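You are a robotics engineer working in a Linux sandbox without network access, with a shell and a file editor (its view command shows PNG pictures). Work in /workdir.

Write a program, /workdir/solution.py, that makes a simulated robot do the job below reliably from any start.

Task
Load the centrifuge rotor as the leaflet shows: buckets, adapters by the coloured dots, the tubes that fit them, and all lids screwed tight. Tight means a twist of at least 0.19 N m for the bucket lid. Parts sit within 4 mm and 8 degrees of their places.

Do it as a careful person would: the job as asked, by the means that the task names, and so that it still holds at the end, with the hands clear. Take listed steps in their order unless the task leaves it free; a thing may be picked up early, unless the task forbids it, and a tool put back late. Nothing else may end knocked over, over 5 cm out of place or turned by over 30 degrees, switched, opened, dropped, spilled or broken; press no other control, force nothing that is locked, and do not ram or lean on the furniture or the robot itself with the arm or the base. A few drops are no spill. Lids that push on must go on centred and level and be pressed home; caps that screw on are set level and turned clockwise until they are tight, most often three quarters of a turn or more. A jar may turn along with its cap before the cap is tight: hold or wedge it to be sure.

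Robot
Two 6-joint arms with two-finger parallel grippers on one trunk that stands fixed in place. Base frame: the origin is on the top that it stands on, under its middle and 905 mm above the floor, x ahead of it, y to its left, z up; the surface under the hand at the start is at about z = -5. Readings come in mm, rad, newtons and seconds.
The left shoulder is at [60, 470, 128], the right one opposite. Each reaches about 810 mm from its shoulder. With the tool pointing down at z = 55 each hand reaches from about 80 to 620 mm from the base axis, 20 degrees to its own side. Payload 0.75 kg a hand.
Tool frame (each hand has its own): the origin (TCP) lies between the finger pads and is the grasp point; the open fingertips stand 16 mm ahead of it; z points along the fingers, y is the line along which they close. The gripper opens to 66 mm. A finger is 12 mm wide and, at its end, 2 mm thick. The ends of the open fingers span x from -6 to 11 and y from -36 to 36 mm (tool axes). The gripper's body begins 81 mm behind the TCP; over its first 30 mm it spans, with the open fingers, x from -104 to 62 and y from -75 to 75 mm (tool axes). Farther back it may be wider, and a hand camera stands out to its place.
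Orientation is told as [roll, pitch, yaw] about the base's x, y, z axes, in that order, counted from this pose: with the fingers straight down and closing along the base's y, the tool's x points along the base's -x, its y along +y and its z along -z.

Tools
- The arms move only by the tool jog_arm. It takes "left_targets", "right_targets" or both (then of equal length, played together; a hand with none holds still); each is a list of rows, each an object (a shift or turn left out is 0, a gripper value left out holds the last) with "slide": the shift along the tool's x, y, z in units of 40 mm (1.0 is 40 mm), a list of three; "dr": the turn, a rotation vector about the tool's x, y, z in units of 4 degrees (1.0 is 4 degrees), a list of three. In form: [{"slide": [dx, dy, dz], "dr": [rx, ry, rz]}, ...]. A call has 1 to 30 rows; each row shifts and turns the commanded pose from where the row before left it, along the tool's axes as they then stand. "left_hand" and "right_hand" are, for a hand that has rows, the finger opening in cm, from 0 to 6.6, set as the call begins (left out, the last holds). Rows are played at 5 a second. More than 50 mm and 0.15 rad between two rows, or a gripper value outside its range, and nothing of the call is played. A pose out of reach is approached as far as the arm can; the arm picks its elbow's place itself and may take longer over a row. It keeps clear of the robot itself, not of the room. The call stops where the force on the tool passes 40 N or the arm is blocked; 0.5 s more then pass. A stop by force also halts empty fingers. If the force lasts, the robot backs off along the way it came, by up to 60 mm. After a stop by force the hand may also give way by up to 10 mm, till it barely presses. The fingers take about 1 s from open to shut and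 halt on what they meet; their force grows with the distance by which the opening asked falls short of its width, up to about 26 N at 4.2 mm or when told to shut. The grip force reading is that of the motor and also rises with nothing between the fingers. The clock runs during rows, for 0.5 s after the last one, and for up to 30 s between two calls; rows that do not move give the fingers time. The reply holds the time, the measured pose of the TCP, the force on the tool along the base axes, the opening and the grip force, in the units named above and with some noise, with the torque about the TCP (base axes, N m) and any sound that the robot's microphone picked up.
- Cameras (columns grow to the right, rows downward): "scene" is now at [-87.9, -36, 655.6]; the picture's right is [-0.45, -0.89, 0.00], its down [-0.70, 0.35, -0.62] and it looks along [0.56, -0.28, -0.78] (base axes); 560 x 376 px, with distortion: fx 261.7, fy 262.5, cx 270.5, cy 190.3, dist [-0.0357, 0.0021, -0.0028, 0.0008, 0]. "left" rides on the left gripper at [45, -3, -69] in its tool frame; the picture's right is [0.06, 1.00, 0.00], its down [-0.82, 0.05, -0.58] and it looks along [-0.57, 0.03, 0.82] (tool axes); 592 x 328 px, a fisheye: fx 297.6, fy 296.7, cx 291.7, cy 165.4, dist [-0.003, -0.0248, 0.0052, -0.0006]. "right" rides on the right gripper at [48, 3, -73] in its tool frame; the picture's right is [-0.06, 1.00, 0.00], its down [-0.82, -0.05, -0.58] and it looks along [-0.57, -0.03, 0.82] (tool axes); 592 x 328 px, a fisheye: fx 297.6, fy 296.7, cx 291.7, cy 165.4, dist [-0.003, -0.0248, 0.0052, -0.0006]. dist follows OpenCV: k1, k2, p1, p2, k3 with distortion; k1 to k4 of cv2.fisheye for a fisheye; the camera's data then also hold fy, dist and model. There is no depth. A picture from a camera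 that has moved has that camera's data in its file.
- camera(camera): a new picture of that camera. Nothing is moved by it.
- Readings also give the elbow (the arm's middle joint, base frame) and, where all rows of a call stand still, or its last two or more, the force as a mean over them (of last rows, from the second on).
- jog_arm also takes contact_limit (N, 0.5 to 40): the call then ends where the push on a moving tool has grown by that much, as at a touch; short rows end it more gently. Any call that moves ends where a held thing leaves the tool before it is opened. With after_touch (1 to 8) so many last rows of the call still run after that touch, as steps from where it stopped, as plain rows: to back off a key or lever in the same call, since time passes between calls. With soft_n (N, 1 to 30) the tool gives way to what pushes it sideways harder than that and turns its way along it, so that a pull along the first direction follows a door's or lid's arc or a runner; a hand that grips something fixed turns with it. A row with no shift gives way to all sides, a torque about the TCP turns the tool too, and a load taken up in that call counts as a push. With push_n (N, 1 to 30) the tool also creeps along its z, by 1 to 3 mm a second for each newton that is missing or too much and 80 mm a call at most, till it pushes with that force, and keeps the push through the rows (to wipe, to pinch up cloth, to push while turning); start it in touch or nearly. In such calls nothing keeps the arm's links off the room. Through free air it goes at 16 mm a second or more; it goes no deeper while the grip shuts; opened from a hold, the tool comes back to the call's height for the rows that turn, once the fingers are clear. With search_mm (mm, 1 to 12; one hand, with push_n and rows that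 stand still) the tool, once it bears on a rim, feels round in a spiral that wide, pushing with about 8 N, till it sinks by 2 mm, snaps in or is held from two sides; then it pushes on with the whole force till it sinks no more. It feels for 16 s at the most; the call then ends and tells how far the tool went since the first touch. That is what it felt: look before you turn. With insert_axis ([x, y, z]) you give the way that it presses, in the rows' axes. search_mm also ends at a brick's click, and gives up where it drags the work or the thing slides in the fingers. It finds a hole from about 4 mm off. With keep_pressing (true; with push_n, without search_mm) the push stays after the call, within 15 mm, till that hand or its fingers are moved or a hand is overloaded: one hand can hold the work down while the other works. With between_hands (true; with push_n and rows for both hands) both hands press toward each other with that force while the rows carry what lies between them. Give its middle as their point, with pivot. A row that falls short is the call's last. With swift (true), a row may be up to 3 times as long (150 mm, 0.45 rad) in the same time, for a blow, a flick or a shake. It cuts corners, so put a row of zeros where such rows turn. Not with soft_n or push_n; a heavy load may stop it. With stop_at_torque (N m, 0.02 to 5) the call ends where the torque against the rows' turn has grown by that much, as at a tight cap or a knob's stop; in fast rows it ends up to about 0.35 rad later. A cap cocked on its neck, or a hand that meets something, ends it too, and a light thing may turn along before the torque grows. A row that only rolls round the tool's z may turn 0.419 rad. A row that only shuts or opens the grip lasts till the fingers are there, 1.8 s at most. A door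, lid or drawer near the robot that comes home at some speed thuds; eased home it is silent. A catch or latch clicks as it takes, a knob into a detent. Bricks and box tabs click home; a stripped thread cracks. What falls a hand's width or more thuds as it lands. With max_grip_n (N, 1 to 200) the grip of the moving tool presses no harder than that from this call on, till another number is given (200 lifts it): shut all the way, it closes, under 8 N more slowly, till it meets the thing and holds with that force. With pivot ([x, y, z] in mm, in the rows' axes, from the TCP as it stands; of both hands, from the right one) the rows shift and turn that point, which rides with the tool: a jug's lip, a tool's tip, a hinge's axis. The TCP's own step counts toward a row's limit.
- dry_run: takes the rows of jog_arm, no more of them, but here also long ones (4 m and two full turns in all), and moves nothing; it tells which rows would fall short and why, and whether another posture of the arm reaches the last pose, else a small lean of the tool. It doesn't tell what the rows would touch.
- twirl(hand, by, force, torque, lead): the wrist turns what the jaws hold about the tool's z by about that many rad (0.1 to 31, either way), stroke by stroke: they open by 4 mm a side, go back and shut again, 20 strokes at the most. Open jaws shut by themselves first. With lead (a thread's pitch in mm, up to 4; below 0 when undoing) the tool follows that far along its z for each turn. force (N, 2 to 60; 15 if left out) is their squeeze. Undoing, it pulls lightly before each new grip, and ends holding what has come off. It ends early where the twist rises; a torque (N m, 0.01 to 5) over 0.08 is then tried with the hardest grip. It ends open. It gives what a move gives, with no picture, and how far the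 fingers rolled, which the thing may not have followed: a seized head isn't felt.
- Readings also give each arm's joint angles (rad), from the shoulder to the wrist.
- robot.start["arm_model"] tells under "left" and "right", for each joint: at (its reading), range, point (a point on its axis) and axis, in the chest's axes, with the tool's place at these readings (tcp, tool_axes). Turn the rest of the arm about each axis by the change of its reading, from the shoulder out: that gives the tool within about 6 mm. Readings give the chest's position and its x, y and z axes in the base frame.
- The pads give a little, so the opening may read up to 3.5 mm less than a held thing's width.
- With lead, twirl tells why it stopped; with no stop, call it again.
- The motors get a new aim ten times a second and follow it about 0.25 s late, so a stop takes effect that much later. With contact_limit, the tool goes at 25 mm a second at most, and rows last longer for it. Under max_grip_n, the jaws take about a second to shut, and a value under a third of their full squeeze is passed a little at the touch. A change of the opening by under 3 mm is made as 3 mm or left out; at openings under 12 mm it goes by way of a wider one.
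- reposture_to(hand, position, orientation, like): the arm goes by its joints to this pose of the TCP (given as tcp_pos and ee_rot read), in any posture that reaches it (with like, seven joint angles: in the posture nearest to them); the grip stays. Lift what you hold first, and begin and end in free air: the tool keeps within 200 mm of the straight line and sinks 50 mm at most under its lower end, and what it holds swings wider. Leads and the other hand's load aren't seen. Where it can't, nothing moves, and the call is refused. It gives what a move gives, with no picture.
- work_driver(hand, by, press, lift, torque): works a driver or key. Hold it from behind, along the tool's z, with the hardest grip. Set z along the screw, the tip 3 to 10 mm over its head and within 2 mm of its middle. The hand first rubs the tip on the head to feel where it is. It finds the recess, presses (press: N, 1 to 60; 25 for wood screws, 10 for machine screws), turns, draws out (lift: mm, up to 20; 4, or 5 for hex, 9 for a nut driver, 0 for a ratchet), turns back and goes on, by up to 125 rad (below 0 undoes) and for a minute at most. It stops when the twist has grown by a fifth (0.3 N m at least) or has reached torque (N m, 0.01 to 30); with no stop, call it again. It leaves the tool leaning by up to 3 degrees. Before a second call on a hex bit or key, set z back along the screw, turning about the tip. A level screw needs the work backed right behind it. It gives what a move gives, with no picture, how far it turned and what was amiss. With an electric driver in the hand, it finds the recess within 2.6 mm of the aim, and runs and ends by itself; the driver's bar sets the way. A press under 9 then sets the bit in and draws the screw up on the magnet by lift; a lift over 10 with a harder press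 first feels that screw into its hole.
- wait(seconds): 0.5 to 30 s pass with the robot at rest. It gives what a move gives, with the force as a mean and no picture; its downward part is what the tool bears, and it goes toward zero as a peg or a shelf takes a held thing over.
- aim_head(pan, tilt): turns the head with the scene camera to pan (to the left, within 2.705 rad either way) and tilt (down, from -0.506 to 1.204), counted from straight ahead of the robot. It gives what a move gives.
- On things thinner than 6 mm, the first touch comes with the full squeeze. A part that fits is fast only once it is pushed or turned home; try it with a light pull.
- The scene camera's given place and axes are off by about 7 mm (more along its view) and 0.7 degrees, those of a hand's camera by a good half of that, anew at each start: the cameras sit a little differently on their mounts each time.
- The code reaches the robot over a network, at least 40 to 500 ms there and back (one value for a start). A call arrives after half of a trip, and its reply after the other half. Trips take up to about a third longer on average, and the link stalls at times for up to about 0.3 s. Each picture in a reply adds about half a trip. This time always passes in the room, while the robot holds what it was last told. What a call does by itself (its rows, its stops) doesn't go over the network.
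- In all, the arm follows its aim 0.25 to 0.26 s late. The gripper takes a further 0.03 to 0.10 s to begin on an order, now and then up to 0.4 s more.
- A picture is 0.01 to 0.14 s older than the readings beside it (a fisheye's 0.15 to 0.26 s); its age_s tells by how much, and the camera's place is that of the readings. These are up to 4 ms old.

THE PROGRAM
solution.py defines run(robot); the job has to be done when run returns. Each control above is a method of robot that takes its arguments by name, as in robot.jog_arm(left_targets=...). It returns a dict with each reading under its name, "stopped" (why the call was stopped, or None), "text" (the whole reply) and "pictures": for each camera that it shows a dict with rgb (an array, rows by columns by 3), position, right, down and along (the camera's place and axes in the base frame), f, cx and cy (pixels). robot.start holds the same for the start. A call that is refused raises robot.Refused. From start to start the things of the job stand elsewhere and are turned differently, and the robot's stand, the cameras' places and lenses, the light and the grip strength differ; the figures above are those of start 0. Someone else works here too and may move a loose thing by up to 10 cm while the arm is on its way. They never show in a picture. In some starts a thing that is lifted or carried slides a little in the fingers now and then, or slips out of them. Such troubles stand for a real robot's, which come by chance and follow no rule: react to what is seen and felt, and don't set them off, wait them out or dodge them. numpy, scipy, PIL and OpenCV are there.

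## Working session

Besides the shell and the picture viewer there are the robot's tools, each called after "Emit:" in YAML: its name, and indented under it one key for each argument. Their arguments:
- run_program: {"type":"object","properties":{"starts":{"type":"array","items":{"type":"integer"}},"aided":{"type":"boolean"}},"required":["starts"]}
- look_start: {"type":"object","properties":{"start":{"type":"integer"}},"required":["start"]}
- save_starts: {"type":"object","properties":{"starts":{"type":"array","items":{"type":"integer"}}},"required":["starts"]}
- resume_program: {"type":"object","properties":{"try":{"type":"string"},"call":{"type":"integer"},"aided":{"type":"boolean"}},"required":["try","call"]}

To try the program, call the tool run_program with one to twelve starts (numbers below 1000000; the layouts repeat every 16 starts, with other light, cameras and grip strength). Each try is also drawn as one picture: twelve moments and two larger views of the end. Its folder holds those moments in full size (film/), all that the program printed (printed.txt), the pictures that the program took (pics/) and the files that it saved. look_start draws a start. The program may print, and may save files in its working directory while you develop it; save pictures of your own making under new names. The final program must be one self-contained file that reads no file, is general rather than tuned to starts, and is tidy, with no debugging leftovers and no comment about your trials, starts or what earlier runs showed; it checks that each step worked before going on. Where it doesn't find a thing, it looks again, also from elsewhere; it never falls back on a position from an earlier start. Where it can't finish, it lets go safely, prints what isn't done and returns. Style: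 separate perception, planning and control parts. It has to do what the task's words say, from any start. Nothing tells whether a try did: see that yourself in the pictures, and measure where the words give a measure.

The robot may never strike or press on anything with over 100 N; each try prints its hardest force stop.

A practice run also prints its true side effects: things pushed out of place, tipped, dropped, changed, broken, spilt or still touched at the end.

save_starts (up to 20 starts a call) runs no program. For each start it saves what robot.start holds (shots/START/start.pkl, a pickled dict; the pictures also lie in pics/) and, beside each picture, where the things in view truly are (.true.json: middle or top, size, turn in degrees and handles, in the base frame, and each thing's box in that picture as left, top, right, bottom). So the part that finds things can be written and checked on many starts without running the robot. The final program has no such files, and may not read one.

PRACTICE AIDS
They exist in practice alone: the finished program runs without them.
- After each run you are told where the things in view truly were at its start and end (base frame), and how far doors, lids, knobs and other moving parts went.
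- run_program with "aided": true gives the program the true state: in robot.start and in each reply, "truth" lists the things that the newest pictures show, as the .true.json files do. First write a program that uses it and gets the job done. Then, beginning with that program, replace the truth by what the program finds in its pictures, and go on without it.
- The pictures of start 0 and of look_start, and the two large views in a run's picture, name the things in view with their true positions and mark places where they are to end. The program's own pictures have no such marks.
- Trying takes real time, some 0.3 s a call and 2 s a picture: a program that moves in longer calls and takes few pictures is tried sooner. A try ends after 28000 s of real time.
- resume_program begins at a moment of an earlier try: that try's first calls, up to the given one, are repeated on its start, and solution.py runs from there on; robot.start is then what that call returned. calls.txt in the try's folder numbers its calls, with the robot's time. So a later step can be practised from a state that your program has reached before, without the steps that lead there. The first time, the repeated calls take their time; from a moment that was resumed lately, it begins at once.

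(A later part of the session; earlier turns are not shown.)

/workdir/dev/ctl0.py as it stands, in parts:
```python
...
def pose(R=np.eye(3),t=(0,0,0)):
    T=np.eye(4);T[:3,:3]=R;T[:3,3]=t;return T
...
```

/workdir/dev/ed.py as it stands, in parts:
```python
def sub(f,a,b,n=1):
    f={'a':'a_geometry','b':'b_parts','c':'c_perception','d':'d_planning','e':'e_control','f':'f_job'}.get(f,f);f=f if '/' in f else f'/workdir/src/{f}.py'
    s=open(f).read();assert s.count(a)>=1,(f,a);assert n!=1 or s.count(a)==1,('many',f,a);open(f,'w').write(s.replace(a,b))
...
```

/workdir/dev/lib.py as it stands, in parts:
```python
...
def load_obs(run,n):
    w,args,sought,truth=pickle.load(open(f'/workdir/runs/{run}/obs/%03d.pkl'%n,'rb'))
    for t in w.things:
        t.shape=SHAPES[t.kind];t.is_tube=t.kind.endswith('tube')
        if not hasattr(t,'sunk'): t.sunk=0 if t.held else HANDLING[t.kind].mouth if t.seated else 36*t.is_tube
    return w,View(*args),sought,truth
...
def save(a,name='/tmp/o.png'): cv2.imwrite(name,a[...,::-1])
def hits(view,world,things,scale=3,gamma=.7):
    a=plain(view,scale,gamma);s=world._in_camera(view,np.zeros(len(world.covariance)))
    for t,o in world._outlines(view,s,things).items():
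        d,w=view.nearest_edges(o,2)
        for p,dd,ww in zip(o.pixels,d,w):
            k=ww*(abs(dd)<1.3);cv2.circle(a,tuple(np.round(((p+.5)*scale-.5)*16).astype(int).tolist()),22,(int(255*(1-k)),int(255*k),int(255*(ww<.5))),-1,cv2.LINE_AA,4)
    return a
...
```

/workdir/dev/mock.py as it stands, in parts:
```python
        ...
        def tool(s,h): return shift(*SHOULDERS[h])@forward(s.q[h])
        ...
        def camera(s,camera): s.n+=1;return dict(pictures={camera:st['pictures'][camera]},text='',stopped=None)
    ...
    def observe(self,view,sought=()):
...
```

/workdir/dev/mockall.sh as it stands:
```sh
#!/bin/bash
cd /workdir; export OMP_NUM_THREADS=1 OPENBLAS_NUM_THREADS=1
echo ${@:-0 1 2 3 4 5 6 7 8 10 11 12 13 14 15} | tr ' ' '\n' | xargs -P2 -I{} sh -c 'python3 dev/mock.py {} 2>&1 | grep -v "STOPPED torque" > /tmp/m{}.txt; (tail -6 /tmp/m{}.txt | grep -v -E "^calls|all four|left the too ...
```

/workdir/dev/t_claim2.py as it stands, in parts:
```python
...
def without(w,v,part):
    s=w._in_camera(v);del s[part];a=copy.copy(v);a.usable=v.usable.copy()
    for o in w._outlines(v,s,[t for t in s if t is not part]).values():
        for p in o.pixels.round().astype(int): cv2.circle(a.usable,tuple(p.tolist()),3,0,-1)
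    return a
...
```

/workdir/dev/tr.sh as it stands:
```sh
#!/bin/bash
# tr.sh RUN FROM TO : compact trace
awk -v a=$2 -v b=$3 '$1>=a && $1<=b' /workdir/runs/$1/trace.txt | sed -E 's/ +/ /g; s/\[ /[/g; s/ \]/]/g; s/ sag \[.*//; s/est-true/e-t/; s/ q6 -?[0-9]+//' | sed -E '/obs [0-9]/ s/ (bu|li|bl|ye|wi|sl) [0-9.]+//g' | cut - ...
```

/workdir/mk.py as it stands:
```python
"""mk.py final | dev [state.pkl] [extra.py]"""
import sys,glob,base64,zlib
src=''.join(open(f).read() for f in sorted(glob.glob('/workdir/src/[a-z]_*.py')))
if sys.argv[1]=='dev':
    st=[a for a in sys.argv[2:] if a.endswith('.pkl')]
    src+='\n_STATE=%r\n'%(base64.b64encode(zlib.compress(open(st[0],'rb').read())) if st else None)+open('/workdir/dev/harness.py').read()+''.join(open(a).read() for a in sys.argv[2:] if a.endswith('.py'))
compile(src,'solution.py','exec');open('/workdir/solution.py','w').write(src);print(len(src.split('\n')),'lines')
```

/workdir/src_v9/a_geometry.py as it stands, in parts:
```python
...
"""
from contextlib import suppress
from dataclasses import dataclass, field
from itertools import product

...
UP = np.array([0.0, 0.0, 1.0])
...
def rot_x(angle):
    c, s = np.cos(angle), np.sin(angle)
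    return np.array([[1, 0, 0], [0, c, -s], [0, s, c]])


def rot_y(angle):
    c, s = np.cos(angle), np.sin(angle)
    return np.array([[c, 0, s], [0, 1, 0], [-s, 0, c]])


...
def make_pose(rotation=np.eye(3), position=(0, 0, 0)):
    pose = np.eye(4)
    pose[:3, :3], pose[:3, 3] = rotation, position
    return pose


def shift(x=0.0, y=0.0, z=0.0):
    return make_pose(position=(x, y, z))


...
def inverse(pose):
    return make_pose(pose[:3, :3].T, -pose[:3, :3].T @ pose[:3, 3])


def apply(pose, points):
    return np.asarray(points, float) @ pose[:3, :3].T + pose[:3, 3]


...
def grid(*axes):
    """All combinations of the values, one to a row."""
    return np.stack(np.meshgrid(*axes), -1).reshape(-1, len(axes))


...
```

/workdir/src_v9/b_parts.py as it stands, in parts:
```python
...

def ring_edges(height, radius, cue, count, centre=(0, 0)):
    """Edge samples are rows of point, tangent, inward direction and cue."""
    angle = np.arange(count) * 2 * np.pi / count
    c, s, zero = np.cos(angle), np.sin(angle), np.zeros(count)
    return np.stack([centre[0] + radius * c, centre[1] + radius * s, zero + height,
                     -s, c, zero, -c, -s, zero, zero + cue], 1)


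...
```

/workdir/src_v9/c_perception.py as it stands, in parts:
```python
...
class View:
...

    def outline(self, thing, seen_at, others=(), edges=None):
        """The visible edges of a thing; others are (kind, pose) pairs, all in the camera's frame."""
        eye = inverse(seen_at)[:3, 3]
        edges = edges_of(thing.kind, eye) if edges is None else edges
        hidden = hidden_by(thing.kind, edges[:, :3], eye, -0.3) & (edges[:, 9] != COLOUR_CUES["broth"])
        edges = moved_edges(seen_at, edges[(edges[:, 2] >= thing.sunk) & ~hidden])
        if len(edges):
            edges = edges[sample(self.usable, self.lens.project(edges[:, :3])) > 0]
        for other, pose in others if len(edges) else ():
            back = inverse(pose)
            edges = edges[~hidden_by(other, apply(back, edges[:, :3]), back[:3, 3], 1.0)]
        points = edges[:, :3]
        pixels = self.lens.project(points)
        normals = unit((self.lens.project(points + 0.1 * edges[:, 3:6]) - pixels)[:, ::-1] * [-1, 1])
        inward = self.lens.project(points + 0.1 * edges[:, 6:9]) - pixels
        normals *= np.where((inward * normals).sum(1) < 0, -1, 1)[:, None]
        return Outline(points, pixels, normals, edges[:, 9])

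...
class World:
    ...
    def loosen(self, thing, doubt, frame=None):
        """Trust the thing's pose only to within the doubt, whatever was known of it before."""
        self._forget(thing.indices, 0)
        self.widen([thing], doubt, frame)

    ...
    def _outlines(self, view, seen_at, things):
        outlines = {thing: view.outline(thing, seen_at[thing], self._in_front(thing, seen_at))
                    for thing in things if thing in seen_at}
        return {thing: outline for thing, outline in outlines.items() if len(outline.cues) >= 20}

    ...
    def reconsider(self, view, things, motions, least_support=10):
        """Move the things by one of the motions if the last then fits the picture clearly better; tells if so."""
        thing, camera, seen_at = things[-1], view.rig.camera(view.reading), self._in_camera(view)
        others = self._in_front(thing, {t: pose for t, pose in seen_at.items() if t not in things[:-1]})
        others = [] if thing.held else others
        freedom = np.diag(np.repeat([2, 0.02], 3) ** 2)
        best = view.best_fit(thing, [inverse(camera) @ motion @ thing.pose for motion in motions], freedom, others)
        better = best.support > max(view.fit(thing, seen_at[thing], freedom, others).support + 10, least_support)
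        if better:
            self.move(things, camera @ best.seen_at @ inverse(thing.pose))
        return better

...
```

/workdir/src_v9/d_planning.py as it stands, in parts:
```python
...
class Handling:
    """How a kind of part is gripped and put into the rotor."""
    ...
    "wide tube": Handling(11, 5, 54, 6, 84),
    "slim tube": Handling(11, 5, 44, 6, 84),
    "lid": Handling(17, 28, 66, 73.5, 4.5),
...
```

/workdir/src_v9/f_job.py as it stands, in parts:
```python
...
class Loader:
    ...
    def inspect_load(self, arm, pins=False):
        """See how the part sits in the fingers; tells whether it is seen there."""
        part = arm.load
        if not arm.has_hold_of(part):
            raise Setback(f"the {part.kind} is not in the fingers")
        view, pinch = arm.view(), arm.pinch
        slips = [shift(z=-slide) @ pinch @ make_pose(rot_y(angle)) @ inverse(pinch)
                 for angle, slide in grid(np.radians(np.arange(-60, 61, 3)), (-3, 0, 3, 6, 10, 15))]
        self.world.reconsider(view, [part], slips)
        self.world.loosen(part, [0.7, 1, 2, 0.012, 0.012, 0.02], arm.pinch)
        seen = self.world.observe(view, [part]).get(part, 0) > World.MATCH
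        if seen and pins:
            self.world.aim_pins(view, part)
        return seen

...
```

```bash
cd /workdir && python3 - <<'EOF'
exec(open('dev/ed.py').read())
sub('a',"from contextlib import suppress\n","from contextlib import suppress\nfrom copy import copy\n")
sub('b','''def ring_edges(height''','''def slips(kind, pinch):
    """The motions by which a part may slip in this grip: it slides and swivels; a tube also rocks sideways."""
    motions = [shift(z=-slide) @ pinch @ make_pose(rot_y(angle))
               for angle, slide in grid(np.radians(np.arange(-60, 61, 3)), (-3, 0, 3, 6, 10, 15))]
    if kind.endswith("tube"):
        motions += [pinch @ make_pose(rot_x(angle)) for angle in np.radians(np.arange(-6, 7))]
    return motions @ inverse(pinch)


def ring_edges(height''')
sub('c','''    def outline(self, thing, seen_at, others=(), edges=None):''','''    def without(self, outlines):
        """A copy of the view that leaves out the edges of these outlines."""
        rest = copy(self)
        rest.usable = self.usable.copy()
        for outline in outlines:
            for pixel in outline.pixels.round():
                cv2.circle(rest.usable, (int(pixel[0]), int(pixel[1])), 3, 0, -1)
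        return rest

    def outline(self, thing, seen_at, others=(), edges=None):''')
sub('c','''        others = [] if thing.held else others
''','''        others = [] if thing.held else others
        if thing.held and thing.is_tube:
            # The rim of a bore behind a tube looks much like the tube's tip.
            view = view.without(self._outlines(view, seen_at, [t for t in seen_at if t is not thing]).values())
''')
sub('f','''        view, pinch = arm.view(), arm.pinch
        slips = [shift(z=-slide) @ pinch @ make_pose(rot_y(angle)) @ inverse(pinch)
                 for angle, slide in grid(np.radians(np.arange(-60, 61, 3)), (-3, 0, 3, 6, 10, 15))]
        self.world.reconsider(view, [part], slips)
''','''        view = arm.view()
        self.world.reconsider(view, [part], slips(part.kind, arm.pinch))
''')
sub('d','"slim tube": Handling(11, 5,','"slim tube": Handling(9.5, 5,')
EOF
cat > /tmp/z.py <<'EOF'
exec(open('/workdir/dev/lib.py').read())
run='031_start147';ims=[];prior=None
for n in range(121,133):
    w,v,sought,T=load_obs(run,n);part=sought[0];tool=v.rig.tool(v.reading)
    P=lambda:make_pose(tool[:3,:3],apply(part.pose,UP*min(apply(inverse(part.pose)@tool,(2,0,5))[2],part.shape.height-5)))
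    if prior is not None:
        part.pose=v.rig.camera(v.reading)@prior;w.reconsider(v,[part],slips(part.kind,P()));w.loosen(part,[0.7,1,2,0.012,0.012,0.02],P())
    m=w.observe(v,sought);prior=inverse(v.rig.camera(v.reading))@part.pose;print(n,'%.2f'%m[part],apply(inverse(v.rig.tool(v.reading)),part.top),apply(inverse(v.rig.tool(v.reading)),part.pose[:3,3]))
    s=2.5;c=lambda a:a[int(20*s):int(210*s),int(245*s):int(325*s)]
    ims.append(c(hits(v,w,[part],s)))
save(np.vstack([np.hstack(ims[:6]),np.hstack(ims[6:])]))
EOF
python3 /tmp/z.py; sed -n '/^def grasp/,/^def eased/p' src/d_planning.py | head -40
```

```text
121 0.84 [ 1.96  0.03 -5.  ] [  1.55   0.72 109.5 ]
122 0.72 [ 2.31  0.76 -6.86] [  1.01  -5.44 107.47]
123 0.74 [ 2.39  0.82 -6.98] [  0.67  -5.55 107.33]
124 0.86 [ 2.42  0.81 -7.08] [  1.35  -5.7  107.23]
125 0.95 [ 2.47  0.92 -7.19] [  1.86  -5.69 107.12]
126 0.62 [ 2.61  0.97 -9.93] [  7.83  -4.51 104.32]
127 0.89 [  2.02   0.68 -10.17] [  9.26  -4.22 103.99]
128 0.87 [  1.76   0.54 -10.05] [  9.36  -4.2  104.1 ]
129 0.85 [ 1.67  0.49 -9.93] [  9.18  -4.21 104.23]
130 0.87 [ 1.61  0.49 -9.83] [  9.05  -4.37 104.33]
131 0.82 [  2.59   0.44 -11.77] [ -0.67  -3.57 102.61]
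132 0.89 [  1.99   0.34 -11.89] [  4.14  -3.5  102.53]
def grasp(kind, heading, tilt, deeper=0.0):
    """The tool's pose in the frame of the part that it grips."""
    top, handling = SHAPES[kind].height, HANDLING[kind]
    height = np.interp(abs(tilt), np.radians([35, 90, 135]),
                       [top - handling.depth, top - handling.side_depth, handling.depth]) - deeper
    pads = shift(0 if kind == "lid" else -2, 0, -9)
    return make_pose(rot_z(heading) @ rot_y(-tilt) @ DOWN, UP * height) @ pads


def opening_round(kind, pose):
    """How far the fingers open round a part; one that lies may have rolled close to something."""
    return HANDLING[kind].opening if abs(pose[2, 2]) > 0.7 else 2 * SHAPES[kind].radius + 11.5


def hand_points(opening):
    """Points on the outside of the hand, in the tool's frame."""
    fingers = [grid(xs, (opening / 2 + out) * np.array([-1, 1]), [z]) for xs, out, z in
               (((-3, 9), 2, 13), ((-9, 13), 10, -2), ((-16, 20), 22, -20), ((-24, 24), 45, -35))]
    camera = grid((25, 65), (-20, 20), (-58, -100))
    rail = grid((-35, 0, 35), np.linspace(-78, 78, 5), (-75, -130))
    bracket = np.vstack([grid((-70, -104), (-32, 0, 32), (-81, -140)), grid([-118], (-25, 25), [-125])])
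    wrist = grid((-40, 40), (-40, 40), (-170, -240))
    return np.vstack(fingers + [camera, rail, bracket, wrist])


def part_points(part):
    """Points on the outside of a part, in its frame."""
    rings = [(z, radius) for bottom, top, radius in part.shape.barrels for z in (bottom, top)]
    rings += [(PIN_HEIGHT - PIN_RADIUS, PIN_END)] * (part.kind == "bucket")
    return np.vstack([ring_edges(z, radius, ANY, 10)[:, :3] for z, radius in rings])


def stance_of(rig, tool):
    """The wrist's position, the hand's swing from the arm's own direction, its pitch and its lean."""
    wrist = apply(tool, -UP * HAND_LENGTH)
    heading, lean, pitch = Rotation.from_matrix(tool[:3, :3] @ DOWN).as_euler("ZXY")
    return np.r_[wrist, wrap(heading - bearing(wrist - rig.shoulder)), pitch, lean]


def tool_at(rig, stance):
```

View /tmp/o.png

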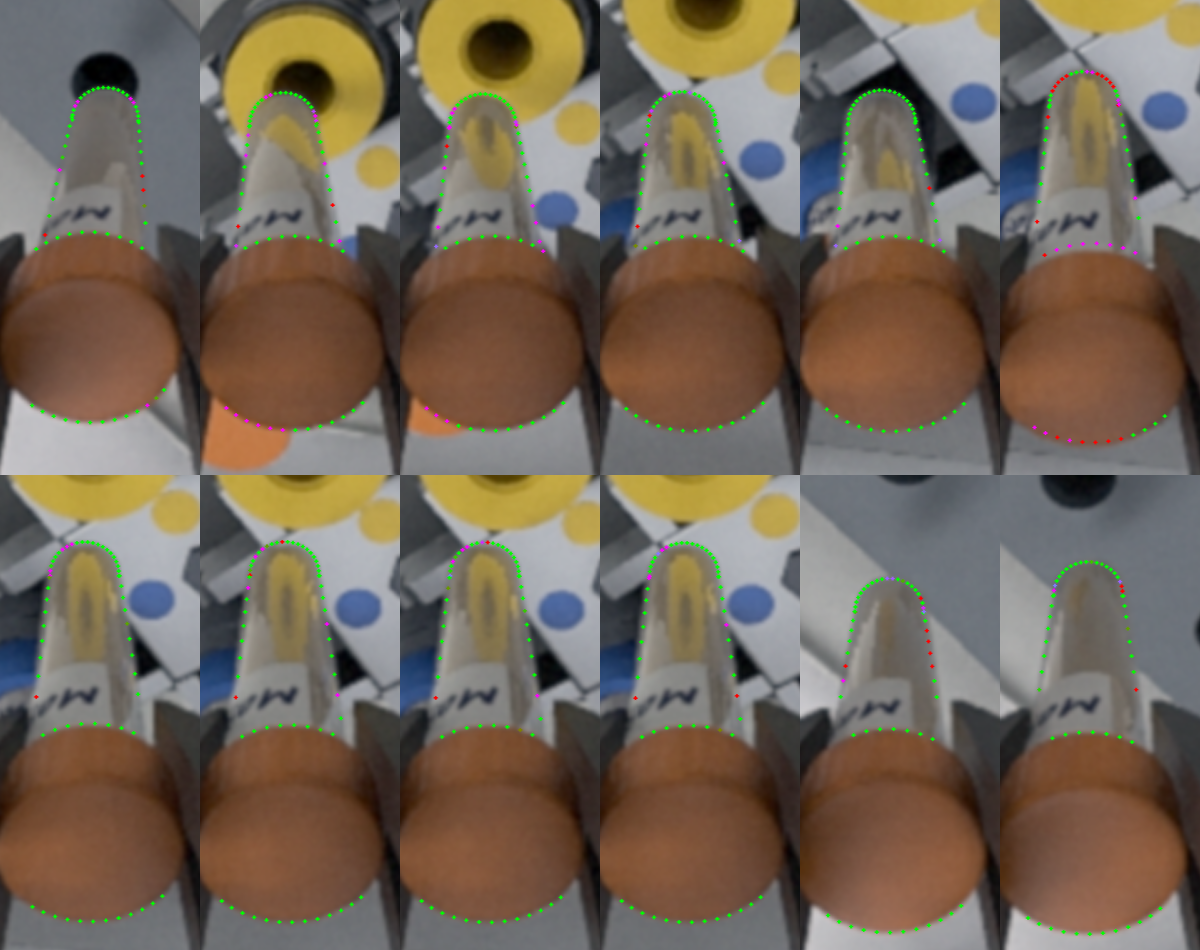

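```bash
cd /workdir && dev/tr.sh 031_start147 152 175 | cut -c1-150; n=$(grep "turned 599" runs/031_start213/trace.txt | awk '{print $1}'); echo; dev/tr.sh 031_start213 $((n-42)) $((n+3)) | cut -c1-150 | grep -v "slot [bywsl]"
```

```text
 152 go r 16 [314.8 -591.2 148.1] err [1.4 0.1 0.1] [0.3 -0.4 -0.2] F [-8.2 5. -1.6] Tz 0.07 w 61.9
 153 obs 64 ro 0.94 ye* 1.00
 153 yellow adapter moved [-0.2 0.4 0.] [0. 0. 0.] at [311.5 -589.7 0.] 
 154 go r 5 [312.5 -591.3 115.] err [-0.8 -0.6 -1.1] [0.1 0.1 -0.4] F [-0.4 -0.1 6.] Tz -0.03 w 61.9
 155 obs 65 ro 0.94 ye* 1.00
 155 yellow adapter moved [-0.1 0.1 0.] [-0. -0. -0.] at [311.5 -589.6 0.] 
 156 go r 5 [313.2 -589.9 93.4] err [-0. 0.7 0.4] [0.2 0.2 0.1] F [-0.3 -0.7 5.5] Tz -0.02 w 61.9
 158 STOPPED row 6 ( the held thing left the tool; the commanded pose 
 158 go r 4 [314.8 -590.6 118.6] err [1.7 -1. 1.3] [-0.1 0.1 0.2] F [-2.8 3.9 -1.6] Tz -0.00 w 0.0 foot 26.3 
 158 SETBACK the right arm stopped: stopped in row 6 (right hand): the held thing left the tool; the commanded pose is now the measured one
 158 > recover
 160 go r 6 [315.7 -591.5 166.] err [0.8 -0.9 2.3] [-0.4 -0.2 -0.1] F [1.6 -2. -7.7] Tz 0.02 w 0.0
 160 > advance t=315 wall 366
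 161 obs 66 ro 0.79
 161 > find_again yellow adapter
 161 > find_on_bench yellow adapter
 162 go r 14 [241.6 -412.3 293.9] err [0.1 1.5 -1.1] [-0.2 0.1 -0.1] F [6. 0.3 0.] Tz 0.04 w 0.0
 163 go r 11 [205.9 -591.4 295.9] err [0.6 1. 0.9] [-0. -0.5 0.6] F [-3.4 5.2 -5.7] Tz 0.01 w 0.0
 164 obs 67 search yellow adapter [315.3 -527.3] [313. -589.7 45.] ax [0. -0. 1.]
 165 go r 10 [270.7 -571.7 200.] err [1. -2.6 -0.] [-0.2 -0.3 -0.2] F [-0.4 0.6 5.2] Tz -0.02 w 66.0
 166 obs 68 search yellow adapter [315.5 -590.4] [313.1 -588.7 45.] ax [-0. 0. 1.]
 167 go r 8 [278.1 -590.2 165.8] err [0.9 0.7 0.8] [0.2 -0.2 -0.1] F [-0.8 1.6 5.] Tz -0.06 w 66.0
 168 obs 69 ro 0.94 ye* 1.00
 168 yellow adapter moved [0.1 -0.3 0.4] [-0.1 -0.1 0.] at [313.2 -589. 0.4] 
 169 go r 12 [291.7 -559. 164.4] err [-0.2 0.9 -1.] [0. -0. 0.1] F [2.4 -2.7 4.8] Tz 0.00 w 66.0
 170 obs 70 ye* 1.00
 170 yellow adapter moved [0. 0.2 0.1] [-0. -0. 0.] at [313.2 -588.8 0.5] 
 170 > advance t=361 wall 436
 171 obs 71 ro 0.79
 171 > take right yellow adapter tilt 0 cost 0.30 slot 1
 172 go r 7 [314.3 -589.9 149.2] err [-0.3 -0.2 0.7] [-0.1 0.2 0.3] F [0.1 1.7 5.6] Tz -0.05 w 61.9
 173 obs 72 ro 0.94 ye* 0.99
 173 yellow adapter moved [-0.1 -0. -0.1] [0.1 0.2 0.] at [313.2 -588.8 0.4] 
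 174 go r 5 [316.1 -589.6 116.] err [1.2 0.3 -0.5] [0.3 -0.2 -0.3] F [0.4 1.5 5.7] Tz 0.05 w 61.9
 175 obs 73 ro 0.94 ye* 1.00
 175 yellow adapter moved [0.1 0.1 -0.1] [-0. -0. 0.] at [313.2 -588.8 0.3] 

 588 go r 5 [384.5 -93.7 183.5] err [1. -0.5 -0.8] [-0.1 -0.2 -0.] F [12.6 16.5 4.] Tz 0.03 w 54.8 foot 129.9 
 589 go r 4 [385.2 -92.9 165.6] err [1.7 0.3 -0.2] [0.4 -0.2 0.] F [12.8 16. 3.8] Tz 0.01 w 54.8 foot 112.0 
 589 > line_up
 590 go r 2 [384.6 -93.3 155.9] err [1.1 -0.1 -0.4] [0.3 -0.1 -0.] F [5.7 6.3 -0.8] Tz -0.02 w 54.8 foot 102.3 
 591 NOTE reconsidered lid [-0.2 0.4 -4.6] [0.6 0.2 0.]
 591 obs 191 ro 0.90 li* 0.59
 591 lid moved [0.1 -0.2 0.5] [0. -0.1 0.] at [385.8 -93.9 98.2] 
 592 go r 2 [383.2 -94.2 150.9] err [-0.2 -1.2 -0.2] [-0.4 0.1 0.1] F [2.7 1.4 5.4] Tz 0.02 w 54.8 foot 93.0 
 593 go r 3 [384.1 -92. 170.8] err [0.6 1. 0.6] [0.2 -0.2 -0.] F [-9.2 -11.3 -6.] Tz -0.05 w 54.8 foot 112.9 
 594 go r 3 [383.5 -91.1 159.7] err [0. 1.9 -0.9] [0.4 0. 0.] F [3.2 3.7 4.1] Tz 0.03 w 54.8 foot 101.8 
 595 obs 192 ro 0.94 li* 0.56
 595 lid moved [0.1 -0.1 0.] [0.1 -0. -0.] at [384.7 -92.1 101.8] 
 596 go r 2 [382.7 -93.3 150.2] err [-0.7 -0.3 -0.9] [-0.2 0.1 0.1] F [5.2 5.8 4.5] Tz 0.01 w 54.8 foot 92.3 
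 597 go r 2 [383. -92.4 145.8] err [-0.4 0.6 3.2] [0.1 0. 0.2] F [5.4 6.1 8.3] Tz 0.01 w 54.8 foot 87.9 
 598 go r 2 [383. -92.5 145.7] err [-0.4 0.5 5.1] [0.2 -0.1 0.1] F [9.1 10.8 13.1] Tz 0.06 w 54.8 foot 87.8 
 598 > screw
 599 go r 26 [387.1 -92.9 144.7] err [1.3 0.4 2.5] [-0. -0.4 0.1] F [1.8 -0.1 11.5] Tz 0.09 w 54.8 foot 86.8 
 600 go r 26 [384.6 -93.8 142.7] err [0.5 1.8 1.4] [0.1 0. 0.4] F [-0.3 -0.9 8.4] Tz 0.06 w 54.8 foot 84.8 
 601 go r 8 [384.5 -93.8 142.3] err [1.4 1.4 1.3] [-0. -0.2 0.3] F [7.7 9. 15.9] Tz 0.10 w 54.8 foot 84.5 
 601 turned 258 False
 603 go r 6 [384.4 -94.6 189.8] err [0.8 0.1 2.6] [-0.1 -0.1 0.2] F [0.6 1.5 -5.9] Tz -0.02 w 66.0
 603 > inspect_slot
 604 obs 193 ro 0.96 li* 0.56
 604 lid moved [-0.3 0.7 0.] [0.3 1. -0.] at [384.3 -93.7 83.6] 
 604 > advance t=1144 wall 1532
 605 obs 194 ro 0.87
 605 > tighten
 607 go r 51 [385.9 -96.1 178.5] err [0. -1.8 -3.3] [-0.4 0.6 -0.] F [1. 1.2 3.2] Tz 0.04 w 66.0
 607 > inspect_slot
 608 obs 195 ro 0.97 li* 0.58
 608 lid moved [-0.3 0. 0.1] [0.4 0.6 0.] at [384. -93.7 83.7] 
 609 go r 4 [385.9 -95.2 164.5] err [-0.2 -0.5 2.6] [-0.1 -0.1 -0.2] F [13.8 15.7 3.4] Tz 0.02 w 66.0
 610 go r 6 [385.9 -94.3 134.6] err [0.5 0.1 -2.3] [0.1 0. 0.1] F [1.7 1.9 4.8] Tz 0.01 w 66.0
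 611 > screw
 612 go r 26 [385.4 -94. 133.6] err [0. 0.7 1.2] [-0.2 -0.1 0.6] F [0.8 1.1 12.] Tz 0.08 w 55.4 foot 83.0 
 613 go r 26 [386.1 -92.7 132.8] err [1.2 1.5 1.3] [0.1 0.1 0.1] F [-11.1 -11.8 -0.8] Tz 0.05 w 55.4 foot 82.1 
 614 go r 25 [386.9 -92.3 131.6] err [1.4 1.6 1.] [0.2 -0.3 0.8] F [7.1 8. 13.9] Tz 0.22 w 55.4 foot 80.9 
 614 turned 587 False
 616 go r 6 [390.2 -91. 178.5] err [2.8 1.8 5.3] [0.4 -0.3 0.7] F [-11.2 -14.6 -6.3] Tz 0.05 w 65.7
 616 > inspect_slot
 617 obs 196 ro 0.93 li* 0.57
 617 lid moved [0.3 1.6 -0.] [0.7 0.9 0.1] at [385.2 -92.8 80.9] 
 617 > advance t=1185 wall 1595
 618 obs 197 ro 0.87
 618 > tighten
 620 go r 50 [384.8 -94.9 181.] err [-1.9 -0.8 1.9] [0.2 0. 0.4] F [4.7 5.1 -3.5] Tz -0.02 w 65.7
 620 > inspect_slot
 621 obs 198 ro 0.94 li* 0.58
 621 lid moved [0. 0.1 0.1] [0.2 0.6 0.1] at [385.3 -92.8 81.] 
 622 go r 5 [388.9 -93.9 158.5] err [1.6 0.1 -0.6] [0.3 0. 0.1] F [1.4 2. 4.7] Tz -0.03 w 65.7
 623 go r 5 [387.1 -93. 133.1] err [0.5 0.6 -1.1] [-0.2 -0.2 -0.1] F [1.5 1.1 5.3] Tz 0.02 w 65.7
 624 > screw
 625 STOPPED row 3 ( the torque grew by the amount asked; the commande
 625 go r 26 [387.4 -92.9 132.9] err [1. 1.3 1.8] [-0.2 -0.1 107.6] F [8. 9.4 8.7] Tz -0.09 w 55.4 foot 80.9 
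 626 go r 1 [387.3 -92.8 132.9] err [0.2 0.4 0.9] [-0.1 -0.1 1.3] F [5.2 4.6 6.4] Tz 0.11 w 55.4 foot 80.9 
 627 go r 1 [387.3 -92.8 132.9] err [0.2 0.4 0.9] [-0.1 -0.1 2.6] F [5. 6.1 6.5] Tz 0.26 w 55.4 foot 80.9 
 628 go r 1 [387.3 -92.8 132.9] err [0.2 0.4 0.9] [-0.1 -0.1 2.3] F [4.8 4.7 5.8] Tz 0.32 w 55.4 foot 80.9 
 629 go r 1 [387.4 -92.8 132.9] err [0.3 0.4 1.] [-0.1 -0.1 2.3] F [8.1 9. 8.1] Tz 0.34 w 55.4 foot 80.9 
 630 go r 1 [387.4 -92.8 132.9] err [0.3 0.4 1.] [-0.1 -0. 2.3] F [3.8 4.9 5.7] Tz 0.38 w 55.4 foot 80.9 
 630 turned 599 True
 632 go r 6 [388.9 -95. 192.2] err [0.6 -1.8 14.4] [1.2 -1. 1.9] F [-0.9 0.6 -6.] Tz 0.02 w 65.7
 632 > inspect_slot
 633 obs 199 ro 0.91 li* 0.57
 633 lid moved [-0.2 0.8 0.] [0.4 0.9 0.1] at [385.5 -93.3 80.9] 
 633 > advance t=1213 wall 1629
```

```bash
cd /workdir && head -5 dev/t_rise2.py dev/t_late.py; python3 dev/t_rise2.py 031 2>&1 | tail -15
```

```text
==> dev/t_rise2.py <==
import re,glob,numpy as np
R=[]
for f in sorted(glob.glob('/workdir/runs/0[12]*_start*/trace.txt')):
    if f.split('/')[3]<'017': continue
    on=False

==> dev/t_late.py <==
import re,glob,pickle,numpy as np,sys
from scipy.spatial.transform import Rotation as Ro
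R=[];P=[]
for f in sorted(glob.glob('/workdir/runs/0[1-9]*_start*/trace.txt')):
    run=f.split('/')[3]
('019_start56', 459, 1, array([-0.4, -1.4,  6.8]))
('019_start56', 460, 1, array([-0.4, -1.4,  6.8]))
('019_start56', 461, 1, array([-0.4, -1.4,  6.8]))
('019_start54', 463, 1, array([ 0.3, -0.4,  6.4]))
('019_start54', 464, 1, array([ 0.3, -0.2,  6.3]))
('017_start38', 427, 1, array([ 0.8, -0.2,  6. ]))

('026_start120', 679, 26, array([-12.3,  -3.3,  -5.5]))
('026_start136', 616, 26, array([-8.8, -3.7, -2.3]))
('026_start122', 441, 26, array([ 6.4, -6.3, -2.1]))
('026_start122', 445, 1, array([ 5.6, -7. , -2.3]))
('026_start122', 443, 1, array([ 5.5, -7. , -2.4]))
('026_start122', 444, 1, array([ 5.5, -6.8, -2.4]))
('026_start122', 442, 1, array([ 5.9, -6.3, -2.3]))
('024_start85', 455, 1, array([-6.3,  0.9,  2. ]))
```

```bash
cd /workdir && cp -r src src_v10 && python3 mk.py dev && dev/mockall.sh 2>&1 | grep -v "^[rl]:"; df -h /workdir | tail -1
```

```text
2276 lines
start 0 robot s 908 cpu 18 in rotor 16 turns [9.27, 9.27, 9.27, 9.27]
start 1 robot s 997 cpu 23 in rotor 16 turns [9.27, 9.27, 9.27, 9.27]
start 3 robot s 872 cpu 13 in rotor 16 turns [9.27, 9.27, 9.27, 9.27]
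start 2 robot s 1005 cpu 22 in rotor 16 turns [9.27, 9.27, 9.27, 9.27]
start 4 robot s 913 cpu 16 in rotor 16 turns [9.27, 9.27, 9.27, 9.27]
start 6 robot s 1032 cpu 15 in rotor 16 turns [9.27, 9.27, 9.27, 9.27]
start 5 robot s 1149 cpu 39 in rotor 16 turns [9.27, 9.27, 9.27, 9.27]
start 7 robot s 915 cpu 19 in rotor 16 turns [9.27, 9.27, 9.25, 9.27]
start 10 robot s 963 cpu 12 in rotor 16 turns [9.27, 9.27, 9.27, 9.27]
start 8 robot s 1071 cpu 26 in rotor 16 turns [9.27, 9.27, 9.27, 9.27]
start 11 robot s 914 cpu 18 in rotor 16 turns [9.27, 9.27, 9.27, 9.27]
start 12 robot s 907 cpu 20 in rotor 16 turns [9.27, 9.27, 9.27, 9.27]
start 13 robot s 871 cpu 17 in rotor 16 turns [9.27, 9.27, 9.27, 9.27]
start 14 robot s 955 cpu 23 in rotor 16 turns [9.27, 9.27, 9.27, 9.27]
start 15 robot s 949 cpu 24 in rotor 16 turns [9.27, 9.27, 9.27, 9.27]
/dev/vda        252G   26G   56G  32% /
```

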